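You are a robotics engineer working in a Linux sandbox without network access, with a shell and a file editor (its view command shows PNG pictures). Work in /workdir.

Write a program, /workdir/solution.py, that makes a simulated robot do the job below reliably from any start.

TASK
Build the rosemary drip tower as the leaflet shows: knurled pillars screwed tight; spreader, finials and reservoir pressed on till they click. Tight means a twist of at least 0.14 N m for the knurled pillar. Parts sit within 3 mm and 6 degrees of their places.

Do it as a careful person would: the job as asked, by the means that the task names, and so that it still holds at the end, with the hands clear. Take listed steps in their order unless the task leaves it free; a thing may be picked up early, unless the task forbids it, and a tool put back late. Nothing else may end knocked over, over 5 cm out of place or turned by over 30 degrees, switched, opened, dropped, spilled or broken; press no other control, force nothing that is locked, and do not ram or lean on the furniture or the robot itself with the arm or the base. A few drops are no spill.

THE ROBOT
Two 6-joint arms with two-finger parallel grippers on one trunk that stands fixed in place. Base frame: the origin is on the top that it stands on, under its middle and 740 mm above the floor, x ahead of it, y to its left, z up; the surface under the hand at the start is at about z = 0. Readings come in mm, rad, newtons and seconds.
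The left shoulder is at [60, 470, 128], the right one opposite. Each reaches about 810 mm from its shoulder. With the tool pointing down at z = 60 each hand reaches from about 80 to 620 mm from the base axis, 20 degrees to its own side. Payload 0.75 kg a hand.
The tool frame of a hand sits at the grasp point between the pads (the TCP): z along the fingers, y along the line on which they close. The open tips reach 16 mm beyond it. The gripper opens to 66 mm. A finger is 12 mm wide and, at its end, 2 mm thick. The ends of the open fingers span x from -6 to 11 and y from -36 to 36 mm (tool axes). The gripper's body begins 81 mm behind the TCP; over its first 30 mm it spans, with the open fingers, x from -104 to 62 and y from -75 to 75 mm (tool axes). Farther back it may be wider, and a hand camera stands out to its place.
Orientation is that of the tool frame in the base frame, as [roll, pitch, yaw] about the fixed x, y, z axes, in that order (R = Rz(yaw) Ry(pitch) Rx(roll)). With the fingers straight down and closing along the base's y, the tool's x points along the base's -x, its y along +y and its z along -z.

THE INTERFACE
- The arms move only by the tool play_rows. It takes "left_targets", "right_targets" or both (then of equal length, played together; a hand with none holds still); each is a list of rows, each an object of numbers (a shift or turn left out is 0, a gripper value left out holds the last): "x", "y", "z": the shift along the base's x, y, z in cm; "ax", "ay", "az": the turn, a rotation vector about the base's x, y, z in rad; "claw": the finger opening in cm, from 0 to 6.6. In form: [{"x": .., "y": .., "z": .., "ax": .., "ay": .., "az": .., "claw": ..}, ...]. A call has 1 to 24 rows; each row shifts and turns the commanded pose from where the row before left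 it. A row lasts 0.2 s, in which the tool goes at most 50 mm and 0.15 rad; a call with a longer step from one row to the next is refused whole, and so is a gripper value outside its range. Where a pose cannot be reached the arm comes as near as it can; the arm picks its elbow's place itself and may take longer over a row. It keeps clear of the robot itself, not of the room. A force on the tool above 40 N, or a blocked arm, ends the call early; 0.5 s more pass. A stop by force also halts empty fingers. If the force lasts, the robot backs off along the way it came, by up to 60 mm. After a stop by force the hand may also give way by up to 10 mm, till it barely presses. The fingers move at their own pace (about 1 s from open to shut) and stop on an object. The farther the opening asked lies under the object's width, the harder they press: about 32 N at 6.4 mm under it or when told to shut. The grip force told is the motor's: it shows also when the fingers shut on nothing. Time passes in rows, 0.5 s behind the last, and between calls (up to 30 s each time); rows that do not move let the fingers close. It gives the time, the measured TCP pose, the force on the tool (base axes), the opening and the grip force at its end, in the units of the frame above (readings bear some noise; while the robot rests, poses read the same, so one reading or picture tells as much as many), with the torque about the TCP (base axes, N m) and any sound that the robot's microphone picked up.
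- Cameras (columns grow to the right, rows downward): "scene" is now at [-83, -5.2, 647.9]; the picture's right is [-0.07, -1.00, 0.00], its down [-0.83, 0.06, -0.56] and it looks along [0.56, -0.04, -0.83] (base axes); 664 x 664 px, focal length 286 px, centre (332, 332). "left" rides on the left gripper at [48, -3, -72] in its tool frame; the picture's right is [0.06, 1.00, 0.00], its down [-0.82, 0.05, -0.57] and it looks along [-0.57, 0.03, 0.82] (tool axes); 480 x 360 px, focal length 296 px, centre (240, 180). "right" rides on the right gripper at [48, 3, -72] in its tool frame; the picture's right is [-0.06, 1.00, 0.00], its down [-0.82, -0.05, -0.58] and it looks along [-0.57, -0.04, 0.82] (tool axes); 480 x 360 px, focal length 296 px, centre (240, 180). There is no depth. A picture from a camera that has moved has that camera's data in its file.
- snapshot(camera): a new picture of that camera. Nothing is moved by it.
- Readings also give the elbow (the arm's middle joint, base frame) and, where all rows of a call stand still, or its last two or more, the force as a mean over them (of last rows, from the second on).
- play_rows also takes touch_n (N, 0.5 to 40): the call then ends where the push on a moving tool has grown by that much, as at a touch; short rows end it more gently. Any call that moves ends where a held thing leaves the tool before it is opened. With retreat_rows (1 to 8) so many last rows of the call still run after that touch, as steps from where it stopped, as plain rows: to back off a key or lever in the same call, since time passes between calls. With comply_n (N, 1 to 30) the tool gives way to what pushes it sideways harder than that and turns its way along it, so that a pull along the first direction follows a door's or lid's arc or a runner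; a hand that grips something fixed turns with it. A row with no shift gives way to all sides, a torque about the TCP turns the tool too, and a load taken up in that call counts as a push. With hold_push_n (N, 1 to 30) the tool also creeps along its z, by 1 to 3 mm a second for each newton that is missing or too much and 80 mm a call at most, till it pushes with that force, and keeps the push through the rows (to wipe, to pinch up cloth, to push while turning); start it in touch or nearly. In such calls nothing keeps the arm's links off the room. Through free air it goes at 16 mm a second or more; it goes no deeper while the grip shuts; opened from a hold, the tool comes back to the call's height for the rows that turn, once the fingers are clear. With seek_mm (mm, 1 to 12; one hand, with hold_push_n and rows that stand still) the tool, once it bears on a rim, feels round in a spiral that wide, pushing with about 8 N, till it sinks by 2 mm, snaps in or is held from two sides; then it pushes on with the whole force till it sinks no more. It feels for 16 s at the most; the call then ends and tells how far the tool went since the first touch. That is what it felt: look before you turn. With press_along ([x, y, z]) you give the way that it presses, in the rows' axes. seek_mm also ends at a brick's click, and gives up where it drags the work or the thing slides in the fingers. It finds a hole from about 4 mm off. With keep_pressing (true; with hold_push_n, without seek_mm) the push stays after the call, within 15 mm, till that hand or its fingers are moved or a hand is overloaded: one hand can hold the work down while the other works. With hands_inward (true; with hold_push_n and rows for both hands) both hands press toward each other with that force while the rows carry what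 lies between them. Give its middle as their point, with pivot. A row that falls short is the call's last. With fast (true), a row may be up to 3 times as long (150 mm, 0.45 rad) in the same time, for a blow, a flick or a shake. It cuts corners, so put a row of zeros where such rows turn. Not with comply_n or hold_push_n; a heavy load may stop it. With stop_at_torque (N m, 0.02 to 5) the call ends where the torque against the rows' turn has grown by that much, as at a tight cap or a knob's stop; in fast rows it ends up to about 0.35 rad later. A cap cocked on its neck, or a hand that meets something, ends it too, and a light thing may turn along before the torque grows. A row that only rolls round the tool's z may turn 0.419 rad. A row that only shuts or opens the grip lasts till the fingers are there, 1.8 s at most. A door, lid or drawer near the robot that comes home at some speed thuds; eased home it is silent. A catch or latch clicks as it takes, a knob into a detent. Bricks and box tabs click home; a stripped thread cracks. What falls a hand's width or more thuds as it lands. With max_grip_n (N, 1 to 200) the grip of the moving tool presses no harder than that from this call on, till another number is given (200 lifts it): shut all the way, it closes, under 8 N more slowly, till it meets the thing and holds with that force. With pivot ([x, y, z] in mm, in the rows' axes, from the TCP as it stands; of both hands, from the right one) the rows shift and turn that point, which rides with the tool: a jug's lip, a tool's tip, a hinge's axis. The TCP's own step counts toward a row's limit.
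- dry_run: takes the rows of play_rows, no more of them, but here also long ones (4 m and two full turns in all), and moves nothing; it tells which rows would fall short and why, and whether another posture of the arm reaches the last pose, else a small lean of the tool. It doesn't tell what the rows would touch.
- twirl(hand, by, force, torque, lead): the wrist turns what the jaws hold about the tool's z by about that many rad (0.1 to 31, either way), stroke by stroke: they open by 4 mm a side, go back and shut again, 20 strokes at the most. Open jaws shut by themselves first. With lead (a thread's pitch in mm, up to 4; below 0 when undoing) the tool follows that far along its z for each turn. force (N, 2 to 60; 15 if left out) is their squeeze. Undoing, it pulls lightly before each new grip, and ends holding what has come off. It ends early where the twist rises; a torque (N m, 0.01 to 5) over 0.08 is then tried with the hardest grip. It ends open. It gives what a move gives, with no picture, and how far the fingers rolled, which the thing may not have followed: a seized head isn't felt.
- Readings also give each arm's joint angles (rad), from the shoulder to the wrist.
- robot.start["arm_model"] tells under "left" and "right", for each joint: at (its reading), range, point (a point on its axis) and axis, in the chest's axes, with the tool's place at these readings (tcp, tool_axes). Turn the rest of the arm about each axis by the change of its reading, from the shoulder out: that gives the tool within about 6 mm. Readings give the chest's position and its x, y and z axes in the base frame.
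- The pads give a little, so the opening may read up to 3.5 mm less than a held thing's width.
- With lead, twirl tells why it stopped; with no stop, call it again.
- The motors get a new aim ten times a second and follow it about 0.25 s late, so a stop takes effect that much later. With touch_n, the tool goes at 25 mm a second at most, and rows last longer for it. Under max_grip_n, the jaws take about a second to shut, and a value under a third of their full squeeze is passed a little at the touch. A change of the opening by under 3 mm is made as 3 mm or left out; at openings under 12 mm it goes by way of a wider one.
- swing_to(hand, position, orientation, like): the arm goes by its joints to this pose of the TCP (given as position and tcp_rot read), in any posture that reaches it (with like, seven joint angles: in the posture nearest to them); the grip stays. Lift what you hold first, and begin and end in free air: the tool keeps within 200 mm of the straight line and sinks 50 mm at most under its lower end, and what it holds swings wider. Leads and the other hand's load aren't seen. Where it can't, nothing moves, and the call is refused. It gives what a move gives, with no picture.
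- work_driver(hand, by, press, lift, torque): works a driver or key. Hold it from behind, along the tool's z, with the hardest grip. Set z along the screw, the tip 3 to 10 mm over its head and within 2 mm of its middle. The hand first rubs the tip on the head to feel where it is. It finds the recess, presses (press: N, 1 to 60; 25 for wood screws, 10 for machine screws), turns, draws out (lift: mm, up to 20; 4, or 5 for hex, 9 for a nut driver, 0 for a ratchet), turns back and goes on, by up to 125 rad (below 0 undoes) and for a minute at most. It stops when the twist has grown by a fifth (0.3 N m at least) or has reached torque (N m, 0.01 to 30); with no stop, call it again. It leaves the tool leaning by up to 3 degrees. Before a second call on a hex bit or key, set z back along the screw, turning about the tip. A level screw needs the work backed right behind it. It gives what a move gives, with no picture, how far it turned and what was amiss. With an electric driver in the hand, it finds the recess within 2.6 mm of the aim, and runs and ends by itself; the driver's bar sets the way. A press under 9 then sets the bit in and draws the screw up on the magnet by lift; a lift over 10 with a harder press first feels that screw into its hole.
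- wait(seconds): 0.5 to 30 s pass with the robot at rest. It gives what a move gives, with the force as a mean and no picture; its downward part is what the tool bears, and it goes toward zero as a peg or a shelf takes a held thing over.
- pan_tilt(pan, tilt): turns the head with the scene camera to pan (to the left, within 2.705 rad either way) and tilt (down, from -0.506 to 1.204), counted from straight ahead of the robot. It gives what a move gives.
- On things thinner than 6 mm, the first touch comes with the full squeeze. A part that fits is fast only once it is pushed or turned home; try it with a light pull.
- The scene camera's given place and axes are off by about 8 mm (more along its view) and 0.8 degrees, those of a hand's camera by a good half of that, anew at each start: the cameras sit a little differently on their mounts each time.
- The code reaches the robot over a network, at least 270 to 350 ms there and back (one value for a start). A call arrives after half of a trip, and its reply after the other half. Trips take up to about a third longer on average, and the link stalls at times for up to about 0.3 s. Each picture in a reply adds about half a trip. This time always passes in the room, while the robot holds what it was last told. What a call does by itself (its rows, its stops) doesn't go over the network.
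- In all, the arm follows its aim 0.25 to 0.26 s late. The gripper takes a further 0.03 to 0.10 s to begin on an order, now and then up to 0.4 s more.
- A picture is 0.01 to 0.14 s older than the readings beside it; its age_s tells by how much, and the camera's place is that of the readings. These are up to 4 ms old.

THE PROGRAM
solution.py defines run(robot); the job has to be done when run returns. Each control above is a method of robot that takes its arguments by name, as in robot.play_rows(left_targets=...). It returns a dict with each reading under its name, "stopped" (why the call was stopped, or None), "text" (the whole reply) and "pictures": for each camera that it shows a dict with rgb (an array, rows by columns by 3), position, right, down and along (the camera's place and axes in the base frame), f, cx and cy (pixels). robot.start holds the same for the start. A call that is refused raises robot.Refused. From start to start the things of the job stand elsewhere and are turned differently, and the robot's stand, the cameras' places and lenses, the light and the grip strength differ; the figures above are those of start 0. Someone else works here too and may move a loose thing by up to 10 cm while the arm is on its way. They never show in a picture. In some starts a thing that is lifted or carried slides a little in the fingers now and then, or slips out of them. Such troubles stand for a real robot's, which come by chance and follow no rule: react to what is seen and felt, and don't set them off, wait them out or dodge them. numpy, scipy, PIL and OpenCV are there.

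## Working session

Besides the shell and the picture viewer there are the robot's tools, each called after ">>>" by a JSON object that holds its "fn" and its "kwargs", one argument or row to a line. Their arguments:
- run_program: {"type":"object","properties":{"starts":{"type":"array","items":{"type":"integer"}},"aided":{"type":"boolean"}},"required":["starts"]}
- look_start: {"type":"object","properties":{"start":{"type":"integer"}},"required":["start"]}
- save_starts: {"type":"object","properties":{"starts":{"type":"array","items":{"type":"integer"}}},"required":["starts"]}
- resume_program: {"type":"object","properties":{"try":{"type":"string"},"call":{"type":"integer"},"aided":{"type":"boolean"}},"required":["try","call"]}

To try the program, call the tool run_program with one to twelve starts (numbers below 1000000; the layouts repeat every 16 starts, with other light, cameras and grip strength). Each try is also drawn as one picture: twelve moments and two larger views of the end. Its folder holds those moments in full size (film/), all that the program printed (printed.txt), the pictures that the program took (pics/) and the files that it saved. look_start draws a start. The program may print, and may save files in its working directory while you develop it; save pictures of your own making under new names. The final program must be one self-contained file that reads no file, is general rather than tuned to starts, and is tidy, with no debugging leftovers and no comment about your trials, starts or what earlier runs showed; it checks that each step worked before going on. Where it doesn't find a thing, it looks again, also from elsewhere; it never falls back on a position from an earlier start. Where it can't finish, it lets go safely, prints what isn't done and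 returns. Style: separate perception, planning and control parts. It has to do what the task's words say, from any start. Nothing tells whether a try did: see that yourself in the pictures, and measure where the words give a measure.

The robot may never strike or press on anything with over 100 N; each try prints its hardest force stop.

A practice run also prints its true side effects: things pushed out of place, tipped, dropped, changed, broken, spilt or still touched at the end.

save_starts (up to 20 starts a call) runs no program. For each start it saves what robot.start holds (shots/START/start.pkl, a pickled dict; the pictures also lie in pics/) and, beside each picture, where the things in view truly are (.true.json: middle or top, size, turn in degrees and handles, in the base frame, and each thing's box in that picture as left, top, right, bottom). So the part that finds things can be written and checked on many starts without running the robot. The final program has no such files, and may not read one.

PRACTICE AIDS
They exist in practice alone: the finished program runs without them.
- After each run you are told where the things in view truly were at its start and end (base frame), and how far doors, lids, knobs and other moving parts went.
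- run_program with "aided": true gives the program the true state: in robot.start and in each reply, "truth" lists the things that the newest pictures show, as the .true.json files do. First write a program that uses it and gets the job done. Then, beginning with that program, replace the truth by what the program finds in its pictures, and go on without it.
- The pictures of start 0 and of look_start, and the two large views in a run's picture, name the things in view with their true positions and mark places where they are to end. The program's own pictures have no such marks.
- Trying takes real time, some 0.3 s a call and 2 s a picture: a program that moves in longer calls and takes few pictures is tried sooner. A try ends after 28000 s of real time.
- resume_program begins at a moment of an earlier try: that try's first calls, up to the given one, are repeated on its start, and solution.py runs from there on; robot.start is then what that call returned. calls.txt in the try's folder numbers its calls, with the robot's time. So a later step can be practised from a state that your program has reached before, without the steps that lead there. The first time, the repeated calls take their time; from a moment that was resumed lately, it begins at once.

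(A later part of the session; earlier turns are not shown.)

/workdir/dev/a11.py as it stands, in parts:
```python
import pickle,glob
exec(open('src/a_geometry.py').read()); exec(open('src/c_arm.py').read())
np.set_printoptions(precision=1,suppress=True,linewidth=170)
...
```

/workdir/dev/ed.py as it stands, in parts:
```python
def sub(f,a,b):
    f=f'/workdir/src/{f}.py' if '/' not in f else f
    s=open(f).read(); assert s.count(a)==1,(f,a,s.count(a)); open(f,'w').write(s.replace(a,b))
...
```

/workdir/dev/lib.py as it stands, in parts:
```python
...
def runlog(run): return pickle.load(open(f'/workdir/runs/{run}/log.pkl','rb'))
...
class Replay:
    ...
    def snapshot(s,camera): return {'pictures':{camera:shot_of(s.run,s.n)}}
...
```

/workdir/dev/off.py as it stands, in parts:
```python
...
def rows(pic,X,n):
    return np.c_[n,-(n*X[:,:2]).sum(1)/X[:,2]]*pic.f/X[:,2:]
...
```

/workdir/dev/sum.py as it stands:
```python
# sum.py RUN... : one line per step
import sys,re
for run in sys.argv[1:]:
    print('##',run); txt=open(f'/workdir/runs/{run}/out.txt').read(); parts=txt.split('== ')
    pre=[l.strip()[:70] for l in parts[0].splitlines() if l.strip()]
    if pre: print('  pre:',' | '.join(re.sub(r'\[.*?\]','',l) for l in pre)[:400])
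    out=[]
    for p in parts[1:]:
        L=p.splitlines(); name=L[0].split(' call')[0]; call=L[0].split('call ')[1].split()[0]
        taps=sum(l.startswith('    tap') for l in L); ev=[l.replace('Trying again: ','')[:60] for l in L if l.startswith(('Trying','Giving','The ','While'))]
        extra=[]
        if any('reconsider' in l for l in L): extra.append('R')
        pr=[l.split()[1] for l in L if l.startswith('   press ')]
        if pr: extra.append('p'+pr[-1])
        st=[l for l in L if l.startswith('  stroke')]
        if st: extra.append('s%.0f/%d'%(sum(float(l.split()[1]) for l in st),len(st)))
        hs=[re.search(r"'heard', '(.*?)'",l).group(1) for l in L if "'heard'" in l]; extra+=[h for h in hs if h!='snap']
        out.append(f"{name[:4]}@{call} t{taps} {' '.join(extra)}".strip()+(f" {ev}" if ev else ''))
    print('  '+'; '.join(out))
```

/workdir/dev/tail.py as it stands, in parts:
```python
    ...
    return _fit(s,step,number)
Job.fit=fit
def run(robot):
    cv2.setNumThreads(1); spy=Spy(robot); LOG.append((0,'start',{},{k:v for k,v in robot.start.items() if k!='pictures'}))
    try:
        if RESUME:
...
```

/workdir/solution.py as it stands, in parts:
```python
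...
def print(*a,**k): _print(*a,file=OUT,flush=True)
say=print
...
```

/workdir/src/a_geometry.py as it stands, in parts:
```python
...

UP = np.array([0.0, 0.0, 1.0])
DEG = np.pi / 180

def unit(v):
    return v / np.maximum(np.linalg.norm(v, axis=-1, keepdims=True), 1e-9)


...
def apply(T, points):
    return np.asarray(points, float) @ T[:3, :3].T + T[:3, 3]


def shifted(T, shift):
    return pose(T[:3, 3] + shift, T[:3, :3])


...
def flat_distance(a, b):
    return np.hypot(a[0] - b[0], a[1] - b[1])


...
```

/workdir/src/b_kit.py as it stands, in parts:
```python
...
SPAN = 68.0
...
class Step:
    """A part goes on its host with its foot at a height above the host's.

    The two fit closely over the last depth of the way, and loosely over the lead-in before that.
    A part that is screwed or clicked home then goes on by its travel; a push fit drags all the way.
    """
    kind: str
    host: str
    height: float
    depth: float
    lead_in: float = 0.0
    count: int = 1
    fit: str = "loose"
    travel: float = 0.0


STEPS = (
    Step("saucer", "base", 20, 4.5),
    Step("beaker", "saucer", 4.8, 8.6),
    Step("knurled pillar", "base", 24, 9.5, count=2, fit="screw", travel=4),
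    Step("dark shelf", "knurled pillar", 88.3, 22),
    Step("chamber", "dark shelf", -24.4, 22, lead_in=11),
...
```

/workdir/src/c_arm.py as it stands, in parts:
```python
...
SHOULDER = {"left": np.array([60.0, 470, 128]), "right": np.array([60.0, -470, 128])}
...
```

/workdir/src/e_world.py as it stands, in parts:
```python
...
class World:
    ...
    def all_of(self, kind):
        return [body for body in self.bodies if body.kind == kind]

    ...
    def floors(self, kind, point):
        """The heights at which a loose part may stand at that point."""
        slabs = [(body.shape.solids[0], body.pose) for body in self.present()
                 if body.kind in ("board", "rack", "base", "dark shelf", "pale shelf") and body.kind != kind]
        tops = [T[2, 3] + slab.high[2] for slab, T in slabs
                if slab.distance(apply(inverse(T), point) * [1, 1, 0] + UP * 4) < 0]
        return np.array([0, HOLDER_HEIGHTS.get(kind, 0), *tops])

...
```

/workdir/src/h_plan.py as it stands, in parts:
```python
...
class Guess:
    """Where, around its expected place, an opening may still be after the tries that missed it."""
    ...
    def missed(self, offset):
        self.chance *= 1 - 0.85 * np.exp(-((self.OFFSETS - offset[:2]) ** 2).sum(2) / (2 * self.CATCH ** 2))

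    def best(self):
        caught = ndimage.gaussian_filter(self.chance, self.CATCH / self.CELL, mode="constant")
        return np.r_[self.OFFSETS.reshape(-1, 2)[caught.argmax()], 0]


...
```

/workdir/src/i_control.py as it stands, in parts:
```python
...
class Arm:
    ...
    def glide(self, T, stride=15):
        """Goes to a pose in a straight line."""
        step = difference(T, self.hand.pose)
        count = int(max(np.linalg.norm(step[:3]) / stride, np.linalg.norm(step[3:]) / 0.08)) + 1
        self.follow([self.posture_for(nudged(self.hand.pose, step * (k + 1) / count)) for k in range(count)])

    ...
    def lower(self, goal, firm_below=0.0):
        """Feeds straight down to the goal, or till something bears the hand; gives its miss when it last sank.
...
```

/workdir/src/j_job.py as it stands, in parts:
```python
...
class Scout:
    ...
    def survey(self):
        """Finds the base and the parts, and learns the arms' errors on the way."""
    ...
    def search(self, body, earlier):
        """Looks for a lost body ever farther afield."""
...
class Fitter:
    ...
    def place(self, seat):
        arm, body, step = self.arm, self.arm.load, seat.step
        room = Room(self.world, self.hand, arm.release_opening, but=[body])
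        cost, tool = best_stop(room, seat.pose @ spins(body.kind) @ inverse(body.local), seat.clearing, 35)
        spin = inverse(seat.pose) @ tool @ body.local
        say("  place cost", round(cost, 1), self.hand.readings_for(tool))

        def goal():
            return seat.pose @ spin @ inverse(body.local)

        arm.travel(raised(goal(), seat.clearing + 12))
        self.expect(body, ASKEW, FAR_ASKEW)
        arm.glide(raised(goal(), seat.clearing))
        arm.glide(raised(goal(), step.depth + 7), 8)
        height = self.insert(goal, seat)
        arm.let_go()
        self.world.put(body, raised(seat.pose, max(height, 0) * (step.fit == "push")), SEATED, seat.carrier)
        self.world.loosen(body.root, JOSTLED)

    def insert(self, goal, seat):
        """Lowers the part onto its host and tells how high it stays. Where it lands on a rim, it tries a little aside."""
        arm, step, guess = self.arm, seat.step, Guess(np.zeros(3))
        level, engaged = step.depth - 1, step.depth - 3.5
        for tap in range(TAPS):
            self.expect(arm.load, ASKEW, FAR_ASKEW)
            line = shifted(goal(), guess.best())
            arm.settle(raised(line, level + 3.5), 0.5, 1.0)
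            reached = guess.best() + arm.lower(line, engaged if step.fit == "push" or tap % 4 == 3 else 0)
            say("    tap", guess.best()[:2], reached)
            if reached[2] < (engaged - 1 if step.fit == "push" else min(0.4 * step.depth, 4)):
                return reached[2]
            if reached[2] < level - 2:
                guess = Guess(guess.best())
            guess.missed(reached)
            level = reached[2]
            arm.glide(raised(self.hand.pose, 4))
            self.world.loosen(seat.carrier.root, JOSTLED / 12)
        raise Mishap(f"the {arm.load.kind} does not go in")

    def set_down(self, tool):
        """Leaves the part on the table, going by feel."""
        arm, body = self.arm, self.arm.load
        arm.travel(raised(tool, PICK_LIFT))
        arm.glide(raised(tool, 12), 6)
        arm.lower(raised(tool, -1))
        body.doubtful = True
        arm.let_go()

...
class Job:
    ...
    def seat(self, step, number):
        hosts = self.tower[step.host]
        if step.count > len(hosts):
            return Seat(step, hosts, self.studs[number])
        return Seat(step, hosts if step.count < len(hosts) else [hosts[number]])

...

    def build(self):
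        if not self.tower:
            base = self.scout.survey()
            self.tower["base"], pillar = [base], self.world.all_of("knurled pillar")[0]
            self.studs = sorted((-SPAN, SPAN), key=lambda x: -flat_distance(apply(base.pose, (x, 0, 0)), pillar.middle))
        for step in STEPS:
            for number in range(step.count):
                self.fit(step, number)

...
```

```bash
cd /workdir && cat > fin <<'EOF'
#!/usr/bin/env python3
# final build: src/*.py without dev lines -> solution.py
import glob,ast,re
out=[]
for f in sorted(glob.glob('/workdir/src/*.py')):
    L=[l for l in open(f).read().splitlines() if not l.strip().startswith('say(') and not l.rstrip().endswith('# dev')]
    out.append('\n'.join(L).strip('\n'))
txt='\n\n\n'.join(out)+'\n'; ast.parse(txt)
open('/workdir/solution.py','w').write(txt)
print(len(txt.splitlines()),'lines; longest',max(map(len,txt.splitlines())))
EOF
chmod +x fin; cat dev/calls.py; cat dev/lib.py | head -40
```

```text
# calls.py RUN a b : calls with readings
exec(open('/workdir/dev/lib.py').read())
np.set_printoptions(precision=1)
LOG,_=runlog(sys.argv[1]); a,b=map(int,sys.argv[2:4])
for n,name,kw,o in LOG:
    if a<=n<=b:
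        if name!='play_rows': print(n,name); continue
        side='left' if 'left_targets' in kw else 'right'; rows=kw[side+'_targets']
        d=np.array([[r.get(k,0)*10 for k in 'xyz'] for r in rows]).sum(0)
        print(n,side[0],len(rows),d,np.array(o[side+'_position']),np.array(o[side+'_wrist_force']),o[side+'_width'],o[side+'_grasp_force'],{k:v for k,v in kw.items() if 'targets' not in k} or '',(o.get('stopped') or '')[:40],o.get('heard') or '')
import os; os.environ['OPENBLAS_NUM_THREADS']='1'
import sys,pickle,glob,time
for f in sorted(glob.glob('/workdir/src/*.py')): exec(compile(open(f).read(),f,'exec'))
np.set_printoptions(precision=2,suppress=True,linewidth=190)
NAMES={'tower base':'base','drip saucer':'saucer','herb chamber':'chamber','stem filter':'filter','rosemary basket':'basket','drip nozzle':'nozzle','sealing ring':'ring','reservoir lid':'lid','vent stopper':'stopper','spreader disc':'spreader'}
def readpose(o,side):
    r,p,y=o[side+'_tcp_rot']; return pose(o[side+'_position'],rot_z(y)@rot_y(p)@rot_x(r))
def truepose(t): return pose([*t['centre'][:2],t['foot_top_z'][0]],rot_z(t['yaw']*DEG))
def draw(pic,items,size=None,pad=10,sc=2,crop=True,screens=()):
    U=[Outline.of(pic,sh,T,[i for i in [*items,*screens] if i[1] is not T]).pixels for sh,T in items]; U=np.vstack(U) if U else np.zeros((0,2))
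    lo,hi=(np.maximum(U.min(0)-pad,0).astype(int),(U.max(0)+pad).astype(int)) if crop and len(U) else (np.zeros(2,int),pic.size)
    im=pic.rgb[:,:,::-1].copy(); im[(cv2.morphologyEx(pic.covered,cv2.MORPH_GRADIENT,np.ones((2,2)))>0)]=(255,200,0); im=im[lo[1]:hi[1],lo[0]:hi[0]]
    if size: sc=size/max(im.shape[:2])
    im=cv2.resize(im,None,fx=sc,fy=sc,interpolation=cv2.INTER_CUBIC)
    for p in (U-lo+.5)*sc-.5: cv2.circle(im,(int(p[0]*8),int(p[1]*8)),6,(255,0,255),-1,cv2.LINE_AA,3)
    return im[::-1,::-1].copy() if pic.size[0]==480 else im
def mont(ims,cols,out='/tmp/m.jpg',labels=None):
    h=max(i.shape[0] for i in ims); w=max(i.shape[1] for i in ims)
    M=np.zeros(((len(ims)+cols-1)//cols*h,cols*w,3),np.uint8)
    for k,i in enumerate(ims):
        M[k//cols*h:k//cols*h+i.shape[0],k%cols*w:k%cols*w+i.shape[1]]=i
        if labels: cv2.putText(M,labels[k],(k%cols*w+3,k//cols*h+13),0,.45,(0,255,255),1)
    cv2.imwrite(out,M)
class Un(pickle.Unpickler):
    robot=None
    def persistent_load(s,p): return s.robot if p[0]=='robot' else SHAPES[p[1]] if p[0]=='shape' else globals()[p[1]]
def thaw(path): return Un(open(f'/workdir/runs/{path}.pkl','rb')).load()
import json
@functools.cache
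def runlog(run): return pickle.load(open(f'/workdir/runs/{run}/log.pkl','rb'))
def shot_of(run,n):
    LOG,_=runlog(run); snaps=[l[0] for l in LOG if l[1]=='snapshot']
    files=sorted(glob.glob(f'/workdir/runs/{run}/pics/*.png'),key=lambda f:int(os.path.basename(f).split('_')[0]))
    f=files[len(files)-len(snaps)+snaps.index(n)]; s=json.load(open(f[:-3]+'json')); s['rgb']=cv2.imread(f)[:,:,::-1]; return s
def look_of(run,n):
    L=[l for l in runlog(run)[1] if l['n']==n][0]; p=Picture(shot_of(run,n),L['wood']); p.pose=L['mount']
    for f in finger_points(FINGER_COVER,L['opening']): p.cover(f)
    p.pose=L['cam']; return L,p
class Replay:
    def __init__(s,run,n): s.run,s.n=run,n
```

```bash
cd /workdir && cat dev/ed.py && cd dev && PYTHONPATH=. python3 - <<'EOF'
from ed import *
sub('j_job','''    def build(self):
        if not self.tower:
            base = self.scout.survey()
            self.tower["base"], pillar = [base], self.world.all_of("knurled pillar")[0]
            self.studs = sorted((-SPAN, SPAN), key=lambda x: -flat_distance(apply(base.pose, (x, 0, 0)), pillar.middle))
        for step in STEPS:''','''    def prepare(self):
        """Looks around, and decides to begin with the stud that is farther from the pillars."""
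        base = self.scout.survey()
        self.tower["base"], pillar = [base], self.world.all_of("knurled pillar")[0]
        self.studs = sorted((-SPAN, SPAN), key=lambda x: -flat_distance(apply(base.pose, (x, 0, 0)), pillar.middle))

    def build(self):
        self.prepare()
        for step in STEPS:''')
EOF
cd ..; python3 - <<'EOF'
s=open('dev/tail.py').read()
s=s.replace("Job.fit=fit\n","Job.fit=fit\n_prep=Job.prepare\nJob.prepare=lambda s: s.tower or _prep(s)\n")
open('dev/tail.py','w').write(s)
EOF
./fin; nproc; python3 -c "import numpy, cv2; print(cv2.getNumThreads()); import threadpoolctl" 2>&1 | tail -2; env | grep -i thread
```

```text
def sub(f,a,b):
    f=f'/workdir/src/{f}.py' if '/' not in f else f
    s=open(f).read(); assert s.count(a)==1,(f,a,s.count(a)); open(f,'w').write(s.replace(a,b))
def between(f,a,b,new):
    """replaces from the start of a up to the start of b (None = end)"""
    f=f'/workdir/src/{f}.py' if '/' not in f else f
    s=open(f).read(); assert s.count(a)==1,(f,a,s.count(a)); i=s.index(a); j=s.index(b,i+1) if b else len(s); open(f,'w').write(s[:i]+new+s[j:])
2248 lines; longest 133
2
ModuleNotFoundError: No module named 'threadpoolctl'
2
```

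>>> {"fn": "run_program", "kwargs": {
  "starts": [24,25,26,27]
}}

```text
start 24: the program ran to its end; ended at 1628 s after 1098 calls; force stops 0; side effects: none; picture: runs/025_start24/film.png
truly, at the start (base frame, mm): tower base middle [240.0, -60.0, 17.0], turned -90.0 degrees; drip saucer middle [531.0, -388.0, 7.0], turned -171.0 degrees; beaker middle [34.0, -333.0, 26.0], turned 22.0 degrees; plain pillar middle [370.0, 105.0, 58.0], turned -90.0 degrees; plain pillar middle [295.0, 105.0, 58.0], turned -90.0 degrees; dark shelf middle [354.0, -60.0, 16.0], turned -90.0 degrees; pale shelf middle [430.0, -60.0, 16.0], turned -90.0 degrees; herb chamber middle [258.0, -397.0, 31.0], turned -70.0 degrees; stem filter middle [205.0, -318.0, 35.0], turned 171.0 degrees; rosemary basket middle [455.0, 280.0, 19.0], turned -123.0 degrees; drip nozzle middle [424.0, -328.0, 46.0], turned -88.0 degrees; sealing ring middle [132.0, 110.0, 4.0], turned -75.0 degrees; reservoir lid middle [223.0, -224.0, 8.0], turned 114.0 degrees; vent stopper middle [426.0, -388.0, 41.0], turned -88.0 degrees; knurled pillar middle [370.0, 245.0, 63.0], turned -90.0 degrees; finial middle [462.0, 189.0, 11.0], turned -15.0 degrees
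truly, at the end (base frame, mm): tower base middle [239.0, -60.0, 17.0], turned -90.0 degrees; drip saucer middle [238.0, -61.0, 27.0], turned -127.0 degrees; beaker middle [238.0, -60.0, 51.0], turned -23.0 degrees; plain pillar middle [239.0, -128.0, 166.0], turned -118.0 degrees; plain pillar middle [239.0, 7.0, 166.0], turned -104.0 degrees; dark shelf middle [238.0, -60.0, 112.0], turned -90.0 degrees; pale shelf middle [238.0, -60.0, 202.0], turned -90.0 degrees; herb chamber middle [239.0, -60.0, 115.0], turned 5.0 degrees; rosemary basket middle [239.0, -60.0, 139.0], turned 162.0 degrees; drip nozzle middle [238.0, -61.0, 212.0], turned -41.0 degrees; reservoir lid middle [237.0, -61.0, 280.0], turned 144.0 degrees; vent stopper middle [236.0, -61.0, 288.0], turned -45.0 degrees; knurled pillar middle [239.0, -128.0, 75.0], turned -154.0 degrees; finial middle [239.0, -128.0, 217.0], turned -15.0 degrees; knurled pillar middle [239.0, 8.0, 75.0], turned -144.0 degrees; finial middle [239.0, 7.0, 217.0], turned -69.0 degrees
Trying again: the knurled pillar is not where it should be.
The tower is built.

start 25: the program ran to its end; ended at 1635 s after 1105 calls; force stops 0; side effects: none; picture: runs/025_start25/film.png
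truly, at the start (base frame, mm): tower base middle [292.0, 5.0, 17.0], turned -87.0 degrees; drip saucer middle [190.0, -256.0, 7.0], turned 131.0 degrees; beaker middle [109.0, -41.0, 26.0], turned 123.0 degrees; plain pillar middle [419.0, 159.0, 58.0], turned -89.0 degrees; plain pillar middle [344.0, 158.0, 58.0], turned -89.0 degrees; dark shelf middle [404.0, -10.0, 16.0], turned -90.0 degrees; pale shelf middle [480.0, -10.0, 16.0], turned -90.0 degrees; herb chamber middle [513.0, -264.0, 31.0], turned -89.0 degrees; stem filter middle [598.0, -270.0, 35.0], turned -26.0 degrees; rosemary basket middle [247.0, 197.0, 27.0], turned 17.0 degrees; drip nozzle middle [446.0, -259.0, 46.0], turned -93.0 degrees; sealing ring middle [105.0, 199.0, 4.0], turned 34.0 degrees; reservoir lid middle [332.0, -298.0, 8.0], turned -43.0 degrees; vent stopper middle [443.0, -319.0, 41.0], turned -93.0 degrees; knurled pillar middle [416.0, 299.0, 63.0], turned -89.0 degrees; finial middle [487.0, 152.0, 11.0], turned 117.0 degrees
truly, at the end (base frame, mm): tower base middle [291.0, 5.0, 17.0], turned -87.0 degrees; drip saucer middle [292.0, 5.0, 27.0], turned 137.0 degrees; beaker middle [292.0, 5.0, 51.0], turned 123.0 degrees; plain pillar middle [287.0, 72.0, 166.0], turned -104.0 degrees; plain pillar middle [296.0, -63.0, 166.0], turned -104.0 degrees; dark shelf middle [292.0, 5.0, 112.0], turned -87.0 degrees; pale shelf middle [291.0, 5.0, 202.0], turned -86.0 degrees; herb chamber middle [293.0, 6.0, 115.0], turned -13.0 degrees; rosemary basket middle [293.0, 5.0, 139.0], turned 17.0 degrees; drip nozzle middle [292.0, 5.0, 212.0], turned -63.0 degrees; reservoir lid middle [292.0, 6.0, 280.0], turned 17.0 degrees; vent stopper middle [292.0, 6.0, 288.0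], turned -18.0 degrees; knurled pillar middle [295.0, -63.0, 75.0], turned -117.0 degrees; finial middle [287.0, 72.0, 217.0], turned 73.0 degrees; knurled pillar middle [287.0, 72.0, 75.0], turned -128.0 degrees; finial middle [296.0, -63.0, 217.0], turned -61.0 degrees
Trying again: the reservoir is not where it should be.
The tower is built.

start 26: the program ran to its end; ended at 1740 s after 1195 calls; force stops 0; side effects: none; picture: runs/025_start26/film.png
truly, at the start (base frame, mm): tower base middle [227.0, -2.0, 17.0], turned -68.0 degrees; drip saucer middle [90.0, -139.0, 7.0], turned 176.0 degrees; beaker middle [298.0, -195.0, 26.0], turned -170.0 degrees; plain pillar middle [420.0, 155.0, 58.0], turned -90.0 degrees; plain pillar middle [345.0, 155.0, 58.0], turned -90.0 degrees; dark shelf middle [384.0, 20.0, 16.0], turned -88.0 degrees; pale shelf middle [460.0, 23.0, 16.0], turned -88.0 degrees; herb chamber middle [291.0, -476.0, 31.0], turned 141.0 degrees; stem filter middle [193.0, -326.0, 35.0], turned 163.0 degrees; rosemary basket middle [159.0, 204.0, 19.0], turned -39.0 degrees; drip nozzle middle [406.0, -254.0, 46.0], turned -84.0 degrees; sealing ring middle [513.0, 287.0, 4.0], turned 41.0 degrees; reservoir lid middle [551.0, -433.0, 8.0], turned 17.0 degrees; vent stopper middle [411.0, -314.0, 41.0], turned -84.0 degrees; knurled pillar middle [420.0, 295.0, 63.0], turned -90.0 degrees; finial middle [279.0, 265.0, 19.0], turned 8.0 degrees
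truly, at the end (base frame, mm): tower base middle [228.0, 1.0, 17.0], turned -69.0 degrees; drip saucer middle [227.0, 0.0, 27.0], turned 174.0 degrees; beaker middle [227.0, 0.0, 51.0], turned -140.0 degrees; plain pillar middle [204.0, 65.0, 166.0], turned -120.0 degrees; plain pillar middle [252.0, -63.0, 166.0], turned -105.0 degrees; dark shelf middle [227.0, 2.0, 112.0], turned -70.0 degrees; pale shelf middle [228.0, 2.0, 202.0], turned -69.0 degrees; herb chamber middle [227.0, 3.0, 115.0], turned -114.0 degrees; rosemary basket middle [228.0, 2.0, 139.0], turned -39.0 degrees; drip nozzle middle [229.0, 3.0, 212.0], turned -54.0 degrees; reservoir lid middle [228.0, 3.0, 280.0], turned 103.0 degrees; vent stopper middle [228.0, 4.0, 288.0], turned 9.0 degrees; knurled pillar middle [252.0, -62.0, 75.0], turned -150.0 degrees; finial middle [204.0, 65.0, 217.0], turned -22.0 degrees; knurled pillar middle [204.0, 65.0, 75.0], turned -120.0 degrees; finial middle [252.0, -63.0, 217.0], turned 117.0 degrees
The tower is built.

start 27: the program ran to its end; ended at 1574 s after 1086 calls; force stops 1, the hardest at 41 N; side effects: none; picture: runs/025_start27/film.png
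truly, at the start (base frame, mm): tower base middle [201.0, -7.0, 17.0], turned 6.0 degrees; drip saucer middle [247.0, -205.0, 7.0], turned -35.0 degrees; beaker middle [218.0, -348.0, 26.0], turned 118.0 degrees; plain pillar middle [420.0, 155.0, 58.0], turned -90.0 degrees; plain pillar middle [345.0, 155.0, 58.0], turned -90.0 degrees; dark shelf middle [374.0, 1.0, 16.0], turned -97.0 degrees; pale shelf middle [450.0, -8.0, 16.0], turned -97.0 degrees; herb chamber middle [542.0, -298.0, 31.0], turned 37.0 degrees; stem filter middle [117.0, -146.0, 35.0], turned -105.0 degrees; rosemary basket middle [499.0, 341.0, 19.0], turned -156.0 degrees; drip nozzle middle [445.0, -254.0, 46.0], turned -85.0 degrees; sealing ring middle [119.0, 160.0, 4.0], turned -36.0 degrees; reservoir lid middle [330.0, -394.0, 8.0], turned -178.0 degrees; vent stopper middle [450.0, -314.0, 41.0], turned -85.0 degrees; knurled pillar middle [420.0, 295.0, 63.0], turned -90.0 degrees; finial middle [212.0, 358.0, 11.0], turned 75.0 degrees
truly, at the end (base frame, mm): tower base middle [200.0, -5.0, 17.0], turned 6.0 degrees; plain pillar middle [132.0, -12.0, 166.0], turned -165.0 degrees; dark shelf middle [199.0, -6.0, 112.0], turned 6.0 degrees; pale shelf middle [200.0, -4.0, 202.0], turned -174.0 degrees; drip nozzle middle [200.0, -4.0, 212.0], turned -39.0 degrees; reservoir lid middle [199.0, -3.0, 280.0], turned -73.0 degrees; vent stopper middle [199.0, -3.0, 288.0], turned -10.0 degrees; finial middle [267.0, 2.0, 217.0], turned 151.0 degrees; knurled pillar middle [132.0, -12.0, 75.0], turned -91.0 degrees; finial middle [132.0, -12.0, 217.0], turned -63.0 degrees; whiskey reservoir middle [200.0, -4.0, 252.0], turned 93.0 degrees; brass hoop middle [270.0, 455.0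, 7.0], turned -90.0 degrees; cask head middle [410.0, 455.0, 15.0], turned -90.0 degrees; iron hoop middle [280.0, 600.0, 7.0], turned -90.0 degrees; rosemary bottle middle [345.0, -675.0, 59.0], turned -90.0 degrees; honey bottle middle [235.0, -675.0, 59.0], turned -90.0 degrees
Trying again: the basket did not go home.
The tower is built.
```

```bash
cd /workdir && cp solution.py sol_v025.py; ls runs/025_start27 runs/025_start27/film; grep -c snap runs/025_start2*/calls.txt; head -5 runs/025_start27/calls.txt | cut -c1-200
```

```text
runs/025_start27:
calls.txt
film
film.png
pics
printed.txt
solution.py

runs/025_start27/film:
00_0s.png
01_44s.png
02_91s.png
03_162s.png
04_257s.png
05_399s.png
06_553s.png
07_719s.png
08_885s.png
09_1090s.png
10_1340s.png
11_1574s.png
runs/025_start24/calls.txt:171
runs/025_start25/calls.txt:173
runs/025_start26/calls.txt:167
runs/025_start27/calls.txt:161
1 3.6 s play_rows
2 6.8 s play_rows
3 7.1 s snapshot
4 9.8 s play_rows
5 10.1 s snapshot
```

View /workdir/runs/025_start27/film.png

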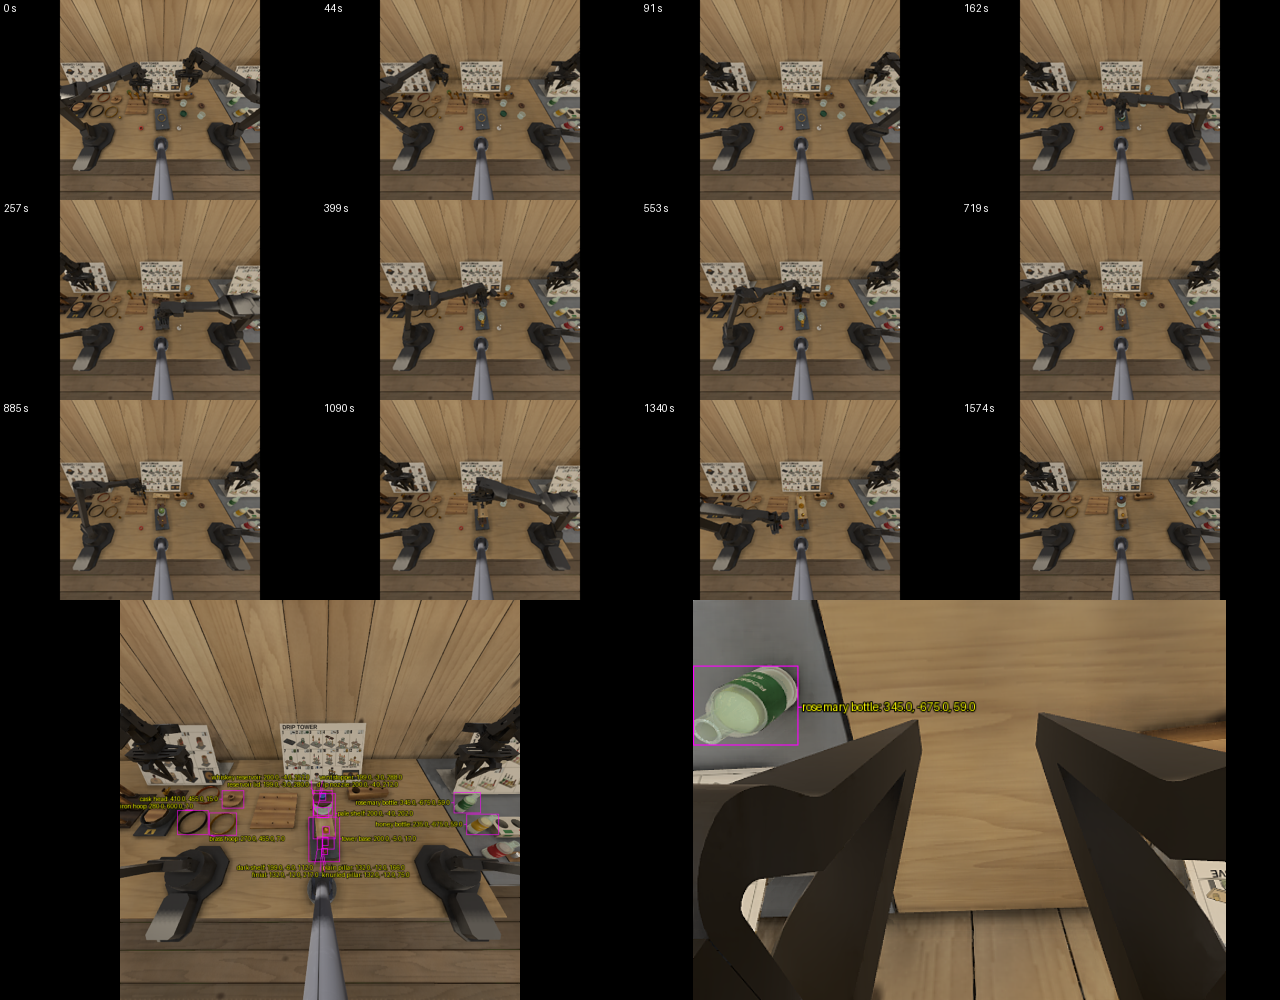

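```bash
cd /workdir && cat > dev/g1.py <<'EOF'
exec(open('/workdir/dev/lib.py').read())
import re
for run in sys.argv[1:]:
    LOG,LOOKS=runlog(run)
    base=[b for b in LOOKS[-1]['bodies'] if b[0]=='base'][0][1][:3,3]
    side=None; rows={}
    for l in open(f'/workdir/runs/{run}/out.txt'):
        if l.startswith('=='): kind=l[3:].split(' call')[0]
        m=re.search(r'(left|right) \d+',l)
        if m and not l.strip().startswith('!'): side=m.group(1)
        if l.strip().startswith('lower'):
            t=np.array([[float(x) for x in re.split('[,/]',s)] for s in l.split()[1:]])
            if len(t)<3: continue
            r=unit((base-SHOULDER[side])[:2]); rows.setdefault(side,[]).append(np.r_[t[:3,:2]@r, t[:3,:2]@[-r[1],r[0]]])
    for s,v in rows.items(): print(run,s,len(v),'radial mean',np.mean(v,0)[:3],'sd',np.std(v,0)[:3],'tang',np.mean(v,0)[3:],np.std(v,0)[3:])
    tr=[o['truth'] for n,name,kw,o in LOG if o.get('truth')]
    last={}
    for T in tr[-6:]:
        for t in T: last[t['name']]=t
    b=np.array(last['tower base']['centre']) if 'tower base' in last else None
    print('   ',{k.split()[-1]:(np.array(t['centre'])-b)[:2].tolist()+[t['tilt']] for k,t in last.items() if b is not None and np.hypot(*(np.array(t['centre'])-b)[:2])<20})
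EOF
python3 dev/g1.py 024_start{1,3,5,6} 022_start{4,7}
```

```text
024_start1 right 55 radial mean [0.55 0.66 0.68] sd [0.65 0.69 0.62] tang [0.11 0.14 0.19] [0.47 0.47 0.48]
024_start1 left 8 radial mean [0.11 0.3  0.42] sd [0.52 0.62 0.5 ] tang [ 0.11 -0.2   0.06] [0.56 0.88 0.69]
    {'base': [0.0, 0.0, 0], 'saucer': [-1.0, -1.0, 0], 'beaker': [-1.0, -2.0, 0], 'shelf': [0.0, -1.0, 0], 'chamber': [-1.0, -1.0, 0], 'filter': [-1.0, -1.0, 0], 'basket': [-1.0, -1.0, 0], 'nozzle': [-1.0, -2.0, 0], 'ring': [0.0, -2.0, 0], 'lid': [-1.0, -3.0, 0], 'stopper': [-1.0, -3.0, 0]}
024_start3 right 15 radial mean [0.21 0.38 0.26] sd [0.62 0.46 0.53] tang [-0.12 -0.29 -0.28] [0.51 0.42 0.35]
024_start3 left 10 radial mean [0.28 0.51 0.27] sd [0.45 0.42 0.5 ] tang [-0.38 -0.11 -0.31] [0.59 0.45 0.46]
    {'base': [0.0, 0.0, 0], 'saucer': [-1.0, 0.0, 0], 'beaker': [-2.0, 1.0, 0], 'shelf': [-1.0, 1.0, 0], 'chamber': [-2.0, -1.0, 0], 'filter': [-2.0, -1.0, 0], 'basket': [-2.0, -1.0, 0], 'nozzle': [-2.0, 0.0, 0], 'ring': [-2.0, 0.0, 0], 'lid': [-3.0, 0.0, 0], 'stopper': [-4.0, 1.0, 1]}
024_start5 right 17 radial mean [0.09 0.42 0.44] sd [0.37 0.55 0.71] tang [0.29 0.14 0.23] [0.42 0.38 0.45]
024_start5 left 10 radial mean [-0.02 -0.15 -0.1 ] sd [0.69 0.65 0.59] tang [0.08 0.16 0.3 ] [0.36 0.35 0.35]
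    {'base': [0.0, 0.0, 0], 'saucer': [1.0, 0.0, 0], 'beaker': [1.0, -1.0, 0], 'shelf': [1.0, -1.0, 0], 'chamber': [1.0, 0.0, 0], 'filter': [2.0, 0.0, 0], 'basket': [2.0, 0.0, 0], 'nozzle': [1.0, -2.0, 0], 'ring': [1.0, -2.0, 0], 'lid': [2.0, -3.0, 0], 'stopper': [2.0, -2.0, 8]}
024_start6 right 14 radial mean [0.24 0.25 0.18] sd [0.64 0.55 0.48] tang [-0.13 -0.24 -0.3 ] [0.52 0.44 0.46]
024_start6 left 13 radial mean [0.22 0.38 0.13] sd [0.6  0.45 0.63] tang [-0.3   0.04 -0.11] [0.45 0.35 0.4 ]
    {'base': [0.0, 0.0, 0], 'saucer': [0.0, 1.0, 0], 'beaker': [-1.0, 2.0, 0], 'shelf': [0.0, 1.0, 0], 'chamber': [1.0, 1.0, 0], 'filter': [1.0, 2.0, 0], 'basket': [1.0, 2.0, 0], 'nozzle': [-1.0, 2.0, 0], 'ring': [-1.0, 1.0, 0], 'lid': [-1.0, 2.0, 0], 'stopper': [-1.0, 3.0, 1]}
022_start4 right 11 radial mean [0.05 0.36 0.08] sd [0.47 0.58 0.56] tang [0.   0.15 0.21] [0.44 0.4  0.34]
022_start4 left 41 radial mean [0.2  0.3  0.24] sd [0.59 0.65 0.8 ] tang [-0.19 -0.18 -0.27] [0.53 0.63 0.63]
    {'base': [0.0, 0.0, 0], 'saucer': [0.0, 1.0, 0], 'beaker': [0.0, 2.0, 0], 'shelf': [-1.0, 1.0, 0], 'chamber': [0.0, 2.0, 0], 'filter': [1.0, 2.0, 0], 'basket': [1.0, 2.0, 0], 'nozzle': [-2.0, 2.0, 0], 'ring': [-2.0, 2.0, 0], 'lid': [-2.0, 3.0, 0], 'stopper': [-2.0, 3.0, 0]}
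022_start7 right 9 radial mean [-0.22 -0.19 -0.05] sd [0.49 0.43 0.78] tang [-0.32 -0.58 -0.81] [0.53 0.88 0.6 ]
022_start7 left 34 radial mean [0.48 0.53 0.59] sd [0.79 0.79 0.82] tang [-0.4  -0.34 -0.35] [0.79 0.72 0.7 ]
    {'base': [0.0, 0.0, 0], 'saucer': [0.0, 1.0, 0], 'beaker': [0.0, 0.0, 0], 'shelf': [0.0, 0.0, 0], 'chamber': [-1.0, 0.0, 0], 'filter': [-1.0, 0.0, 0], 'basket': [-1.0, 0.0, 0], 'nozzle': [0.0, 0.0, 0], 'ring': [0.0, 0.0, 0], 'lid': [0.0, -1.0, 0], 'stopper': [0.0, -1.0, 1]}
```

```bash
cd /workdir && for r in 024_start3 024_start5 022_start4; do echo "## $r"; awk '/^==/{k=$2" "$3} /^    tap/{t=$0; pl=l} /^    look/{l=$0} /  seated/{split(pl,b,"err"); split(l,a,"err"); print k, "|", substr(b[2],1,18), "|", substr(t,9), "|", substr(a[2],1,28), "|", $0}' runs/$r/out.txt | tr -s ' '; done
```

```text
## 024_start3
saucer 0 | [-0.2 -0.7 -0.6] | [0. 0.] [ 1.4 0.6 -0.2] | [ 0.6 -0.2 -0.2] tilt 0/0 z | seated [-0.4 0.8 0.1] 0.1
beaker 0 | [ 0.4 0.6 -0.8] | [0. 0.] [ 0.4 -0.4 -0.9] | [ 0.5 0.3 -0.2] tilt 0/0 z | seated [-0.9 0.2 -0.2] 0.2
knurled pillar | [0.5 0.5 0.8] til | [0. 0.] [-0.9 0.9 0.2] | [ 0.2 -0.8 0.2] tilt 0/0 z | seated [-0. 0.1 0. ] 0.1
knurled pillar | | [0. 0.] [ 0.5 -1. -0.1] | | seated [ 0.2 0.3 -0. ] 0.1
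dark shelf | [0.4 0.3 0.1] til | [0. 0.] [ 1.3 0.1 -0.6] | [0.7 0.5 0.3] tilt 0/0 z 10 | seated [-0.4 0.1 -0.1] 0.0
chamber 0 | [ 0.2 0.6 -0.8] | [0. 0.] [ 0.3 -1.8 -0.6] | [ 1. 2. -0.1] tilt 0/0 z | seated [-0.6 -0.4 -0.2] 0.1
filter 0 | [0.3 2.4 0.6] til | [0. 0.] [ 0.6 -2.3 0.9] | [ 0.9 2.9 -0.4] tilt 0/0 z | seated [-0. -0. 0.] 0.0
basket 0 | [ 0.4 2. -0.4] | [0. 0.] [-0.2 0.2 -0.4] | [ 0.7 0.9 -0.5] tilt 0/0 z | seated [ 0.3 0.3 -0.1] 0.1
spreader 0 | | [0. 0.] [-0.8 0.1 0.4] | | seated [-0. 0.1 -0.1] 0.1
plain pillar | [0.1 1.3 0.3] til | [0. 0.] [-0. -1. 0.3] | [-0. 0.5 0.3] tilt 0/0 z | seated [-0. 0.1 0. ] 0.0
plain pillar | [0.4 1.1 0.8] til | [0. 0.] [-1.2 -0.4 0.5] | [0. 1.1 0.4] tilt 0/0 z 11 | seated [-0.2 -0.2 0.1] 0.1
pale shelf | [-0.3 1. -0.1] | [0. 0.] [ 0.8 -0.3 -0.1] | [1. 0.4 0.2] tilt 0/0 z 19 | seated [-0.1 0. -0.1] 0.0
finial 0 | | [0. 0.] [-0. -0.3 -0.1] | | seated [ 0.2 -0.1 0.1] 0.0
finial 1 | [ 0.5 0.9 -0.2] | [0. 0.] [-0.4 -0.5 -0.5] | [ 0.1 0.3 -0.1] tilt 0/0 z | seated [ 0. 0.2 -0. ] 0.0
nozzle 0 | [ 0.9 1.4 -0.3] | [0. 0.] [ 0.8 2.3 -0.6] | [ 1. -1. 0.2] tilt 0/0 z | seated [-0.4 0.3 -0.1] 0.1
ring 0 | [ 0.6 -1. -0.6] | [0. 0.] [ 0.4 0. -0.2] | [ 0.4 -0.5 0.3] tilt 0/0 z | seated [ 0.4 0.5 -0.1] 0.0
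reservoir 0 | | [0. 0.] [-0.1 0.4 -0. ] | | seated [-0.5 -0.1 -0.1] 0.1
lid 0 | [0.3 0.9 0.1] til | [0. 0.] [ 0.2 -0.2 0.2] | [ 1. 0.9 -0.8] tilt 0/0 z | seated [-0.6 0.2 -0.1] 0.1
stopper 0 | [ 0.7 0.7 -0.3] | [0. 0.] [0.5 0.2 1.1] | [ 1.4 0.5 -0. ] tilt 0/1 z | seated [-0.4 0.5 1.2] 0.1
## 024_start5
saucer 0 | [-0.2 -0. -0.6] | [0. 0.] [-0.7 0.8 -0.3] | [-0.6 -0.6 -0.2] tilt 0/0 z | seated [0.5 0.4 0.1] 0.1
beaker 0 | [ 0.6 0. -0.5] | [0. 0.] [-0.4 -0.8 -1.2] | [-0.7 0.3 -0.3] tilt 0/0 z | seated [ 0.6 -0.8 -0.1] 0.3
knurled pillar | [ 1.2 -0.4 -0.2] | [0. 0.] [ 0.5 0.4 -0.2] | [0.7 0.2 0.2] tilt 0/0 z 24 | seated [ 0. -0. 0.1] 0.0
knurled pillar | | [0. 0.] [0. 0.8 0.2] | | seated [-0.1 0.2 -0.1] 0.0
dark shelf | [ 0.5 0.3 -0. ] | [0. 0.] [ 0.4 -0.4 -0.5] | [0.1 0.9 0.4] tilt 0/0 z 10 | seated [ 0. -0.3 0. ] 0.0
chamber 0 | [ 0.4 1. -0.2] | [0. 0.] [-1.1 2. -0.2] | [-0.4 -0.1 -0.1] tilt 0/0 z | seated [0.4 0.3 0.1] 0.1
filter 0 | [0.2 0.9 0.4] til | [0. 0.] [-0.6 1.6 0.7] | [-1.3 0. -0.2] tilt 0/0 z | seated [0. 0. 0.] 0.0
basket 0 | [-0. 0.2 -0. ] | [0. 0.] [ 0.3 -0.7 -0.4] | [-0.1 0.8 -0.4] tilt 0/0 z | seated [-0.1 -0.3 0.1] 0.1
spreader 0 | | [0. 0.] [-0.1 0.3 0.1] | | seated [ 0. -0.4 0.2] 0.0
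plain pillar | [0.7 0.1 0.2] til | [0. 0.] [-1.9 -0.3 0.6] | [0.7 0.1 0.2] tilt 0/0 z 11 | seated [ 0.1 -0.2 -0.1] 0.1
plain pillar | [0.2 0.7 0.3] til | [0. 0.] [ 0.3 -0.6 -0.3] | [-0.4 0.8 0.7] tilt 0/0 z | seated [ 0. -0.3 0.1] 0.0
pale shelf | [ 0.8 0.6 -0.4] | [-0.5 0. ] [-0.8 -0.4 0.2] | [0.4 0.7 0.3] tilt 0/0 z 19 | seated [ 0. -0.2 -0.2] 0.0
finial 0 | [ 0.6 -0.5 -0.6] | [0. 0.] [ 0.3 -0.8 -0.8] | [ 1. 1. -0.2] tilt 0/0 z | seated [-0. 0. -0.] 0.0
finial 1 | | [0. 0.] [-0. 0.3 -1.3] | | seated [-0.1 0.1 -0.1] 0.0
nozzle 0 | [ 0.7 0.5 -1.1] | [0. 0.] [ 0.2 0.4 -1. ] | [0.4 0.3 0.3] tilt 0/0 z 18 | seated [ 0.7 -0. -0.1] 0.1
ring 0 | [ 0.4 0.3 -0.1] | [0. 0.] [ 0.2 -0.6 -1.4] | [-0. 1. 0.6] tilt 0/0 z | seated [-0.5 0. -0.1] 0.1
reservoir 0 | | [0. 0.] [-0.7 0.7 -0.3] | | seated [ 0.3 -0.3 -0.2] 0.1
lid 0 | [ 0.9 0.3 -1.2] | [0. 0.] [-0.3 1.1 -0.1] | [ 0. -0.3 -0.6] tilt 0/0 z | seated [ 0.3 0.1 -0. ] 0.1
stopper 0 | [ 0.9 1.6 -0.6] | [0.5 0. ] [-0.4 0.6 0.5] | [0.5 1.4 1.1] tilt 3/8 z 27 | seated [ 0.3 -0.1 2.4] 3.4
## 022_start4
saucer 0 | [ 0.8 0.2 -0.6] | [0. 0.] [-0. 0. 1.3] | [ 0.7 0.2 -0.7] tilt 2/3 z | seated [0.9 1.4 1.6] 2.4
beaker 0 | [ 0.8 0. -0.1] | [0. 0.] [0.7 0.2 0.4] | [ 0.5 -0.2 1.1] tilt 0/0 z | seated [-0.1 0.5 -0.3] 0.3
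knurled pillar | [ 0.4 -0.2 0.8] | [0. 0.2] [-0.7 0.9 0.3] | [-0.5 -0.2 0.2] tilt 0/0 z | seated [0.1 0.1 0. ] 0.0
knurled pillar | | [0. 0.] [-0.4 0.1 -0.2] | | seated [ 0.1 0.1 -0. ] 0.0
dark shelf | [-0.8 0.3 -0.2] | [0. 0.] [ 0.4 -0.8 -0.7] | [-0.4 0.3 0.4] tilt 0/0 z | seated [0.6 0.1 0. ] 0.0
chamber 0 | [-0.6 0.4 -0.6] | [0. 0.] [ 0.6 -0.2 -0.8] | [-0.8 -0.3 0.1] tilt 0/0 z | seated [ 0.4 0.3 -0. ] 0.1
filter 0 | [-0.5 -0.2 0.9] | [0. 0.] [0.7 0.6 0.4] | [-1.7 -1.1 -0.2] tilt 0/0 z | seated [-0. -0. 0.] 0.0
basket 0 | [ 0.5 -0.3 -0.7] | [ 0.5 -0.2] [-0.1 1. -0.3] | [ 0.6 -0.2 -0.7] tilt 0/0 z | seated [ 0.1 0.3 -0.1] 0.3
spreader 0 | | [0. 0.] [ 0.2 -0.8 0.2] | | seated [-0.1 0. -0. ] 0.1
plain pillar | [0. 0.2 0.5] til | [0.5 0. ] [-0.1 -0.5 0. ] | [0.4 1.1 0.3] tilt 0/0 z 11 | seated [ 0. -0.1 -0. ] 0.1
plain pillar | [ 1.5 -0.1 0.5] | [0. 0.] [-0.6 0.4 0.1] | [1.5 0.4 0.3] tilt 0/0 z 11 | seated [0.2 0.1 0. ] 0.1
pale shelf | [ 0.6 -0.2 0.3] | [0. 0.] [ 0.2 -0.8 0. ] | [0.4 0.2 0.3] tilt 0/0 z 19 | seated [-0.2 0.1 -0.1] 0.0
finial 0 | | [0. 0.] [ 0.4 1.1 -1.1] | | seated [-0.1 -0.1 -0.1] 0.0
finial 1 | [ 1.1 -0.1 -0.2] | [0. 0.] [-0.3 0.4 -0.9] | [ 2.3 -1.9 -2.9] tilt 4/0 z | seated [ 1.2 -2. -2.7] 3.5
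nozzle 0 | [1.1 0.2 0.1] til | [0. 0.] [-0.3 -1. 0.4] | [ 1.7 -0.4 -0. ] tilt 0/0 z | seated [-0.5 0.3 -0.2] 0.0
ring 0 | [ 1.8 -0.8 -2.6] | [0. 0.] [-0.5 -1. -1.7] | [1.4 0.7 0.2] tilt 0/0 z 21 | seated [-0.1 -0. -0.1] 0.1
reservoir 0 | | [0. 0.] [-0.2 0.6 -0.7] | | seated [ 0. 0. -0.1] 0.0
lid 0 | [ 1.2 0. -0.1] | [0. 0.] [-0. 0.5 -0.3] | [ 1.5 -1.1 -0.5] tilt 0/0 z | seated [ 0. 0.1 -0. ] 0.2
stopper 0 | [ 1.5 -0.6 0.3] | [0. 0.] [ 0.4 -0.3 -0.7] | [ 1.6 -0.8 0.7] tilt 0/1 z | seated [0.1 0.3 0.1] 0.1
```

```bash
cd /workdir; grep -h -B3 "left the tool" runs/02[0-4]*/out.txt | cut -c1-170 | head -30; cd dev && PYTHONPATH=. python3 - <<'EOF'
from ed import *
sub('j_job','''        height = self.insert(goal, seat)
''','''        height = self.insert(goal, seat)
        if step.fit == "loose" and step.count == 1:
            self.centre(body, seat.carrier.root)
''')
sub('j_job','''        arm, step, guess = self.arm, seat.step, Guess(np.zeros(3))
''','''        arm, step, guess, drift = self.arm, seat.step, Guess(np.zeros(3)), np.zeros(3)
''')
sub('j_job','''            line = shifted(goal(), guess.best())
''','''            aim = guess.best() - drift
            line = shifted(goal(), aim)
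''')
sub('j_job','''            reached = guess.best() + arm.lower(''','''            reached = aim + arm.lower(''')
sub('j_job','''            guess.missed(reached)
''','''            guess.missed(reached)
            drift += 0.35 * (np.clip(reached - aim, -2, 2) * LEVEL - drift)
''')
sub('j_job','''    def set_down(self, tool):''','''    def centre(self, body, base):
        """Eases the part within its play toward the base's axis, so that the parts' offsets don't add up."""
        for _ in range(2):
            aside = (base.pose - body.pose)[:3, 3] * LEVEL
            say("    aside", aside)
            if np.linalg.norm(aside) > 0.8:
                self.arm.glide(shifted(self.hand.pose, unit(aside) * min(np.linalg.norm(aside), 1.5)))

    def set_down(self, tool):''')
sub('a_geometry','''UP = np.array([0.0, 0.0, 1.0])
''','''UP, LEVEL = np.array([0.0, 0.0, 1.0]), np.array([1.0, 1.0, 0.0])
''')
sub('b_kit','''fit="screw", travel=4)''','''fit="screw")''')
sub('b_kit','''A part that is screwed or clicked home then''','''A part that clicks home then''')
import glob
for f in glob.glob('/workdir/src/*.py'):
    s=open(f).read(); open(f,'w').write(s.replace('* [1, 1, 0]','* LEVEL'))
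EOF
cd ..; cat >> dev/tail.py <<'EOF'
_do=Job.do
def do(s):
    _do(s); last={}
    for T in [o['truth'] for n,name,kw,o in LOG if o.get('truth')][-8:]+[s.robot.snapshot(camera='scene').get('truth') or []]:
        for t in T: last[t['name']]=t
    if 'tower base' in last:
        b=np.array(last['tower base']['centre']); l=open('out.txt').read().splitlines()[-1]
        print('END',' '.join('%s%s%s'%(k.split()[-1][:4],(np.array(t['centre'])-b)[:2].astype(int),'/%d'%t['tilt'] if t['tilt'] else '') for k,t in last.items() if np.hypot(*(np.array(t['centre'])-b)[:2])<20)); print(l)
Job.do=do
EOF
sed -i "s/('Trying','Giving','The ','While')/('Trying','Giving','The ','While','END')/; s/\[:60\] for l in L/[:60+140*l.startswith('END')] for l in L/" dev/sum.py; KEEP=0 ./mk; (for i in $(seq 40); do sleep 30; free -m | awk '/Mem/{print $3}'; done > /tmp/mem.txt &)
```

```text
  width 24.0 24 [0.4 0.3 0.7] 31.9
    look 311 0.56/0.85  pla65 pla65 rin77
  place cost 0.0 [-1.1  0.5  1.3  0.1  1.4  0. ]
   ! 312 [('stopped', 'stopped in row 4 (left hand): the held thing left the tool; the commanded pose is now the measured one')]
Trying again: stopped in row 4 (left hand): the held thing left the tool; the commanded pose is now the measured one.
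--
    look 379 0.67/0.70 err [ 0.8 -0.3  0. ] tilt 0/0 z 12.0 bas31 pal86 cha70 res79 noz66
    look 381 0.71/0.71 err [ 0.7 -0.3  0. ] tilt 0/0 z 12.0 bas30 pal79 cha68 res86 noz63 lid59
  width 55.0 55.8 [ 0.2 -0.6  0.7] 32.5
   ! 386 [('stopped', 'stopped in row 6 (left hand): the held thing left the tool; the commanded pose is now the measured one')]
Trying again: stopped in row 6 (left hand): the held thing left the tool; the commanded pose is now the measured one.
--
  width 16.7 17.8 [ 0.5  1.8 -0.4] 30.6
    look 1335 0.70/0.76 err [ 2.3 -1.1 -0.4] tilt 0/0 z 39.0 pal85
  place cost 0.0 [-1.1  0.3  1.3  0.1  1.4  0. ]
   ! 1336 [('stopped', 'stopped in row 4 (left hand): the held thing left the tool; the commanded pose is now the measured one')]
Trying again: stopped in row 4 (left hand): the held thing left the tool; the commanded pose is now the measured one.
```

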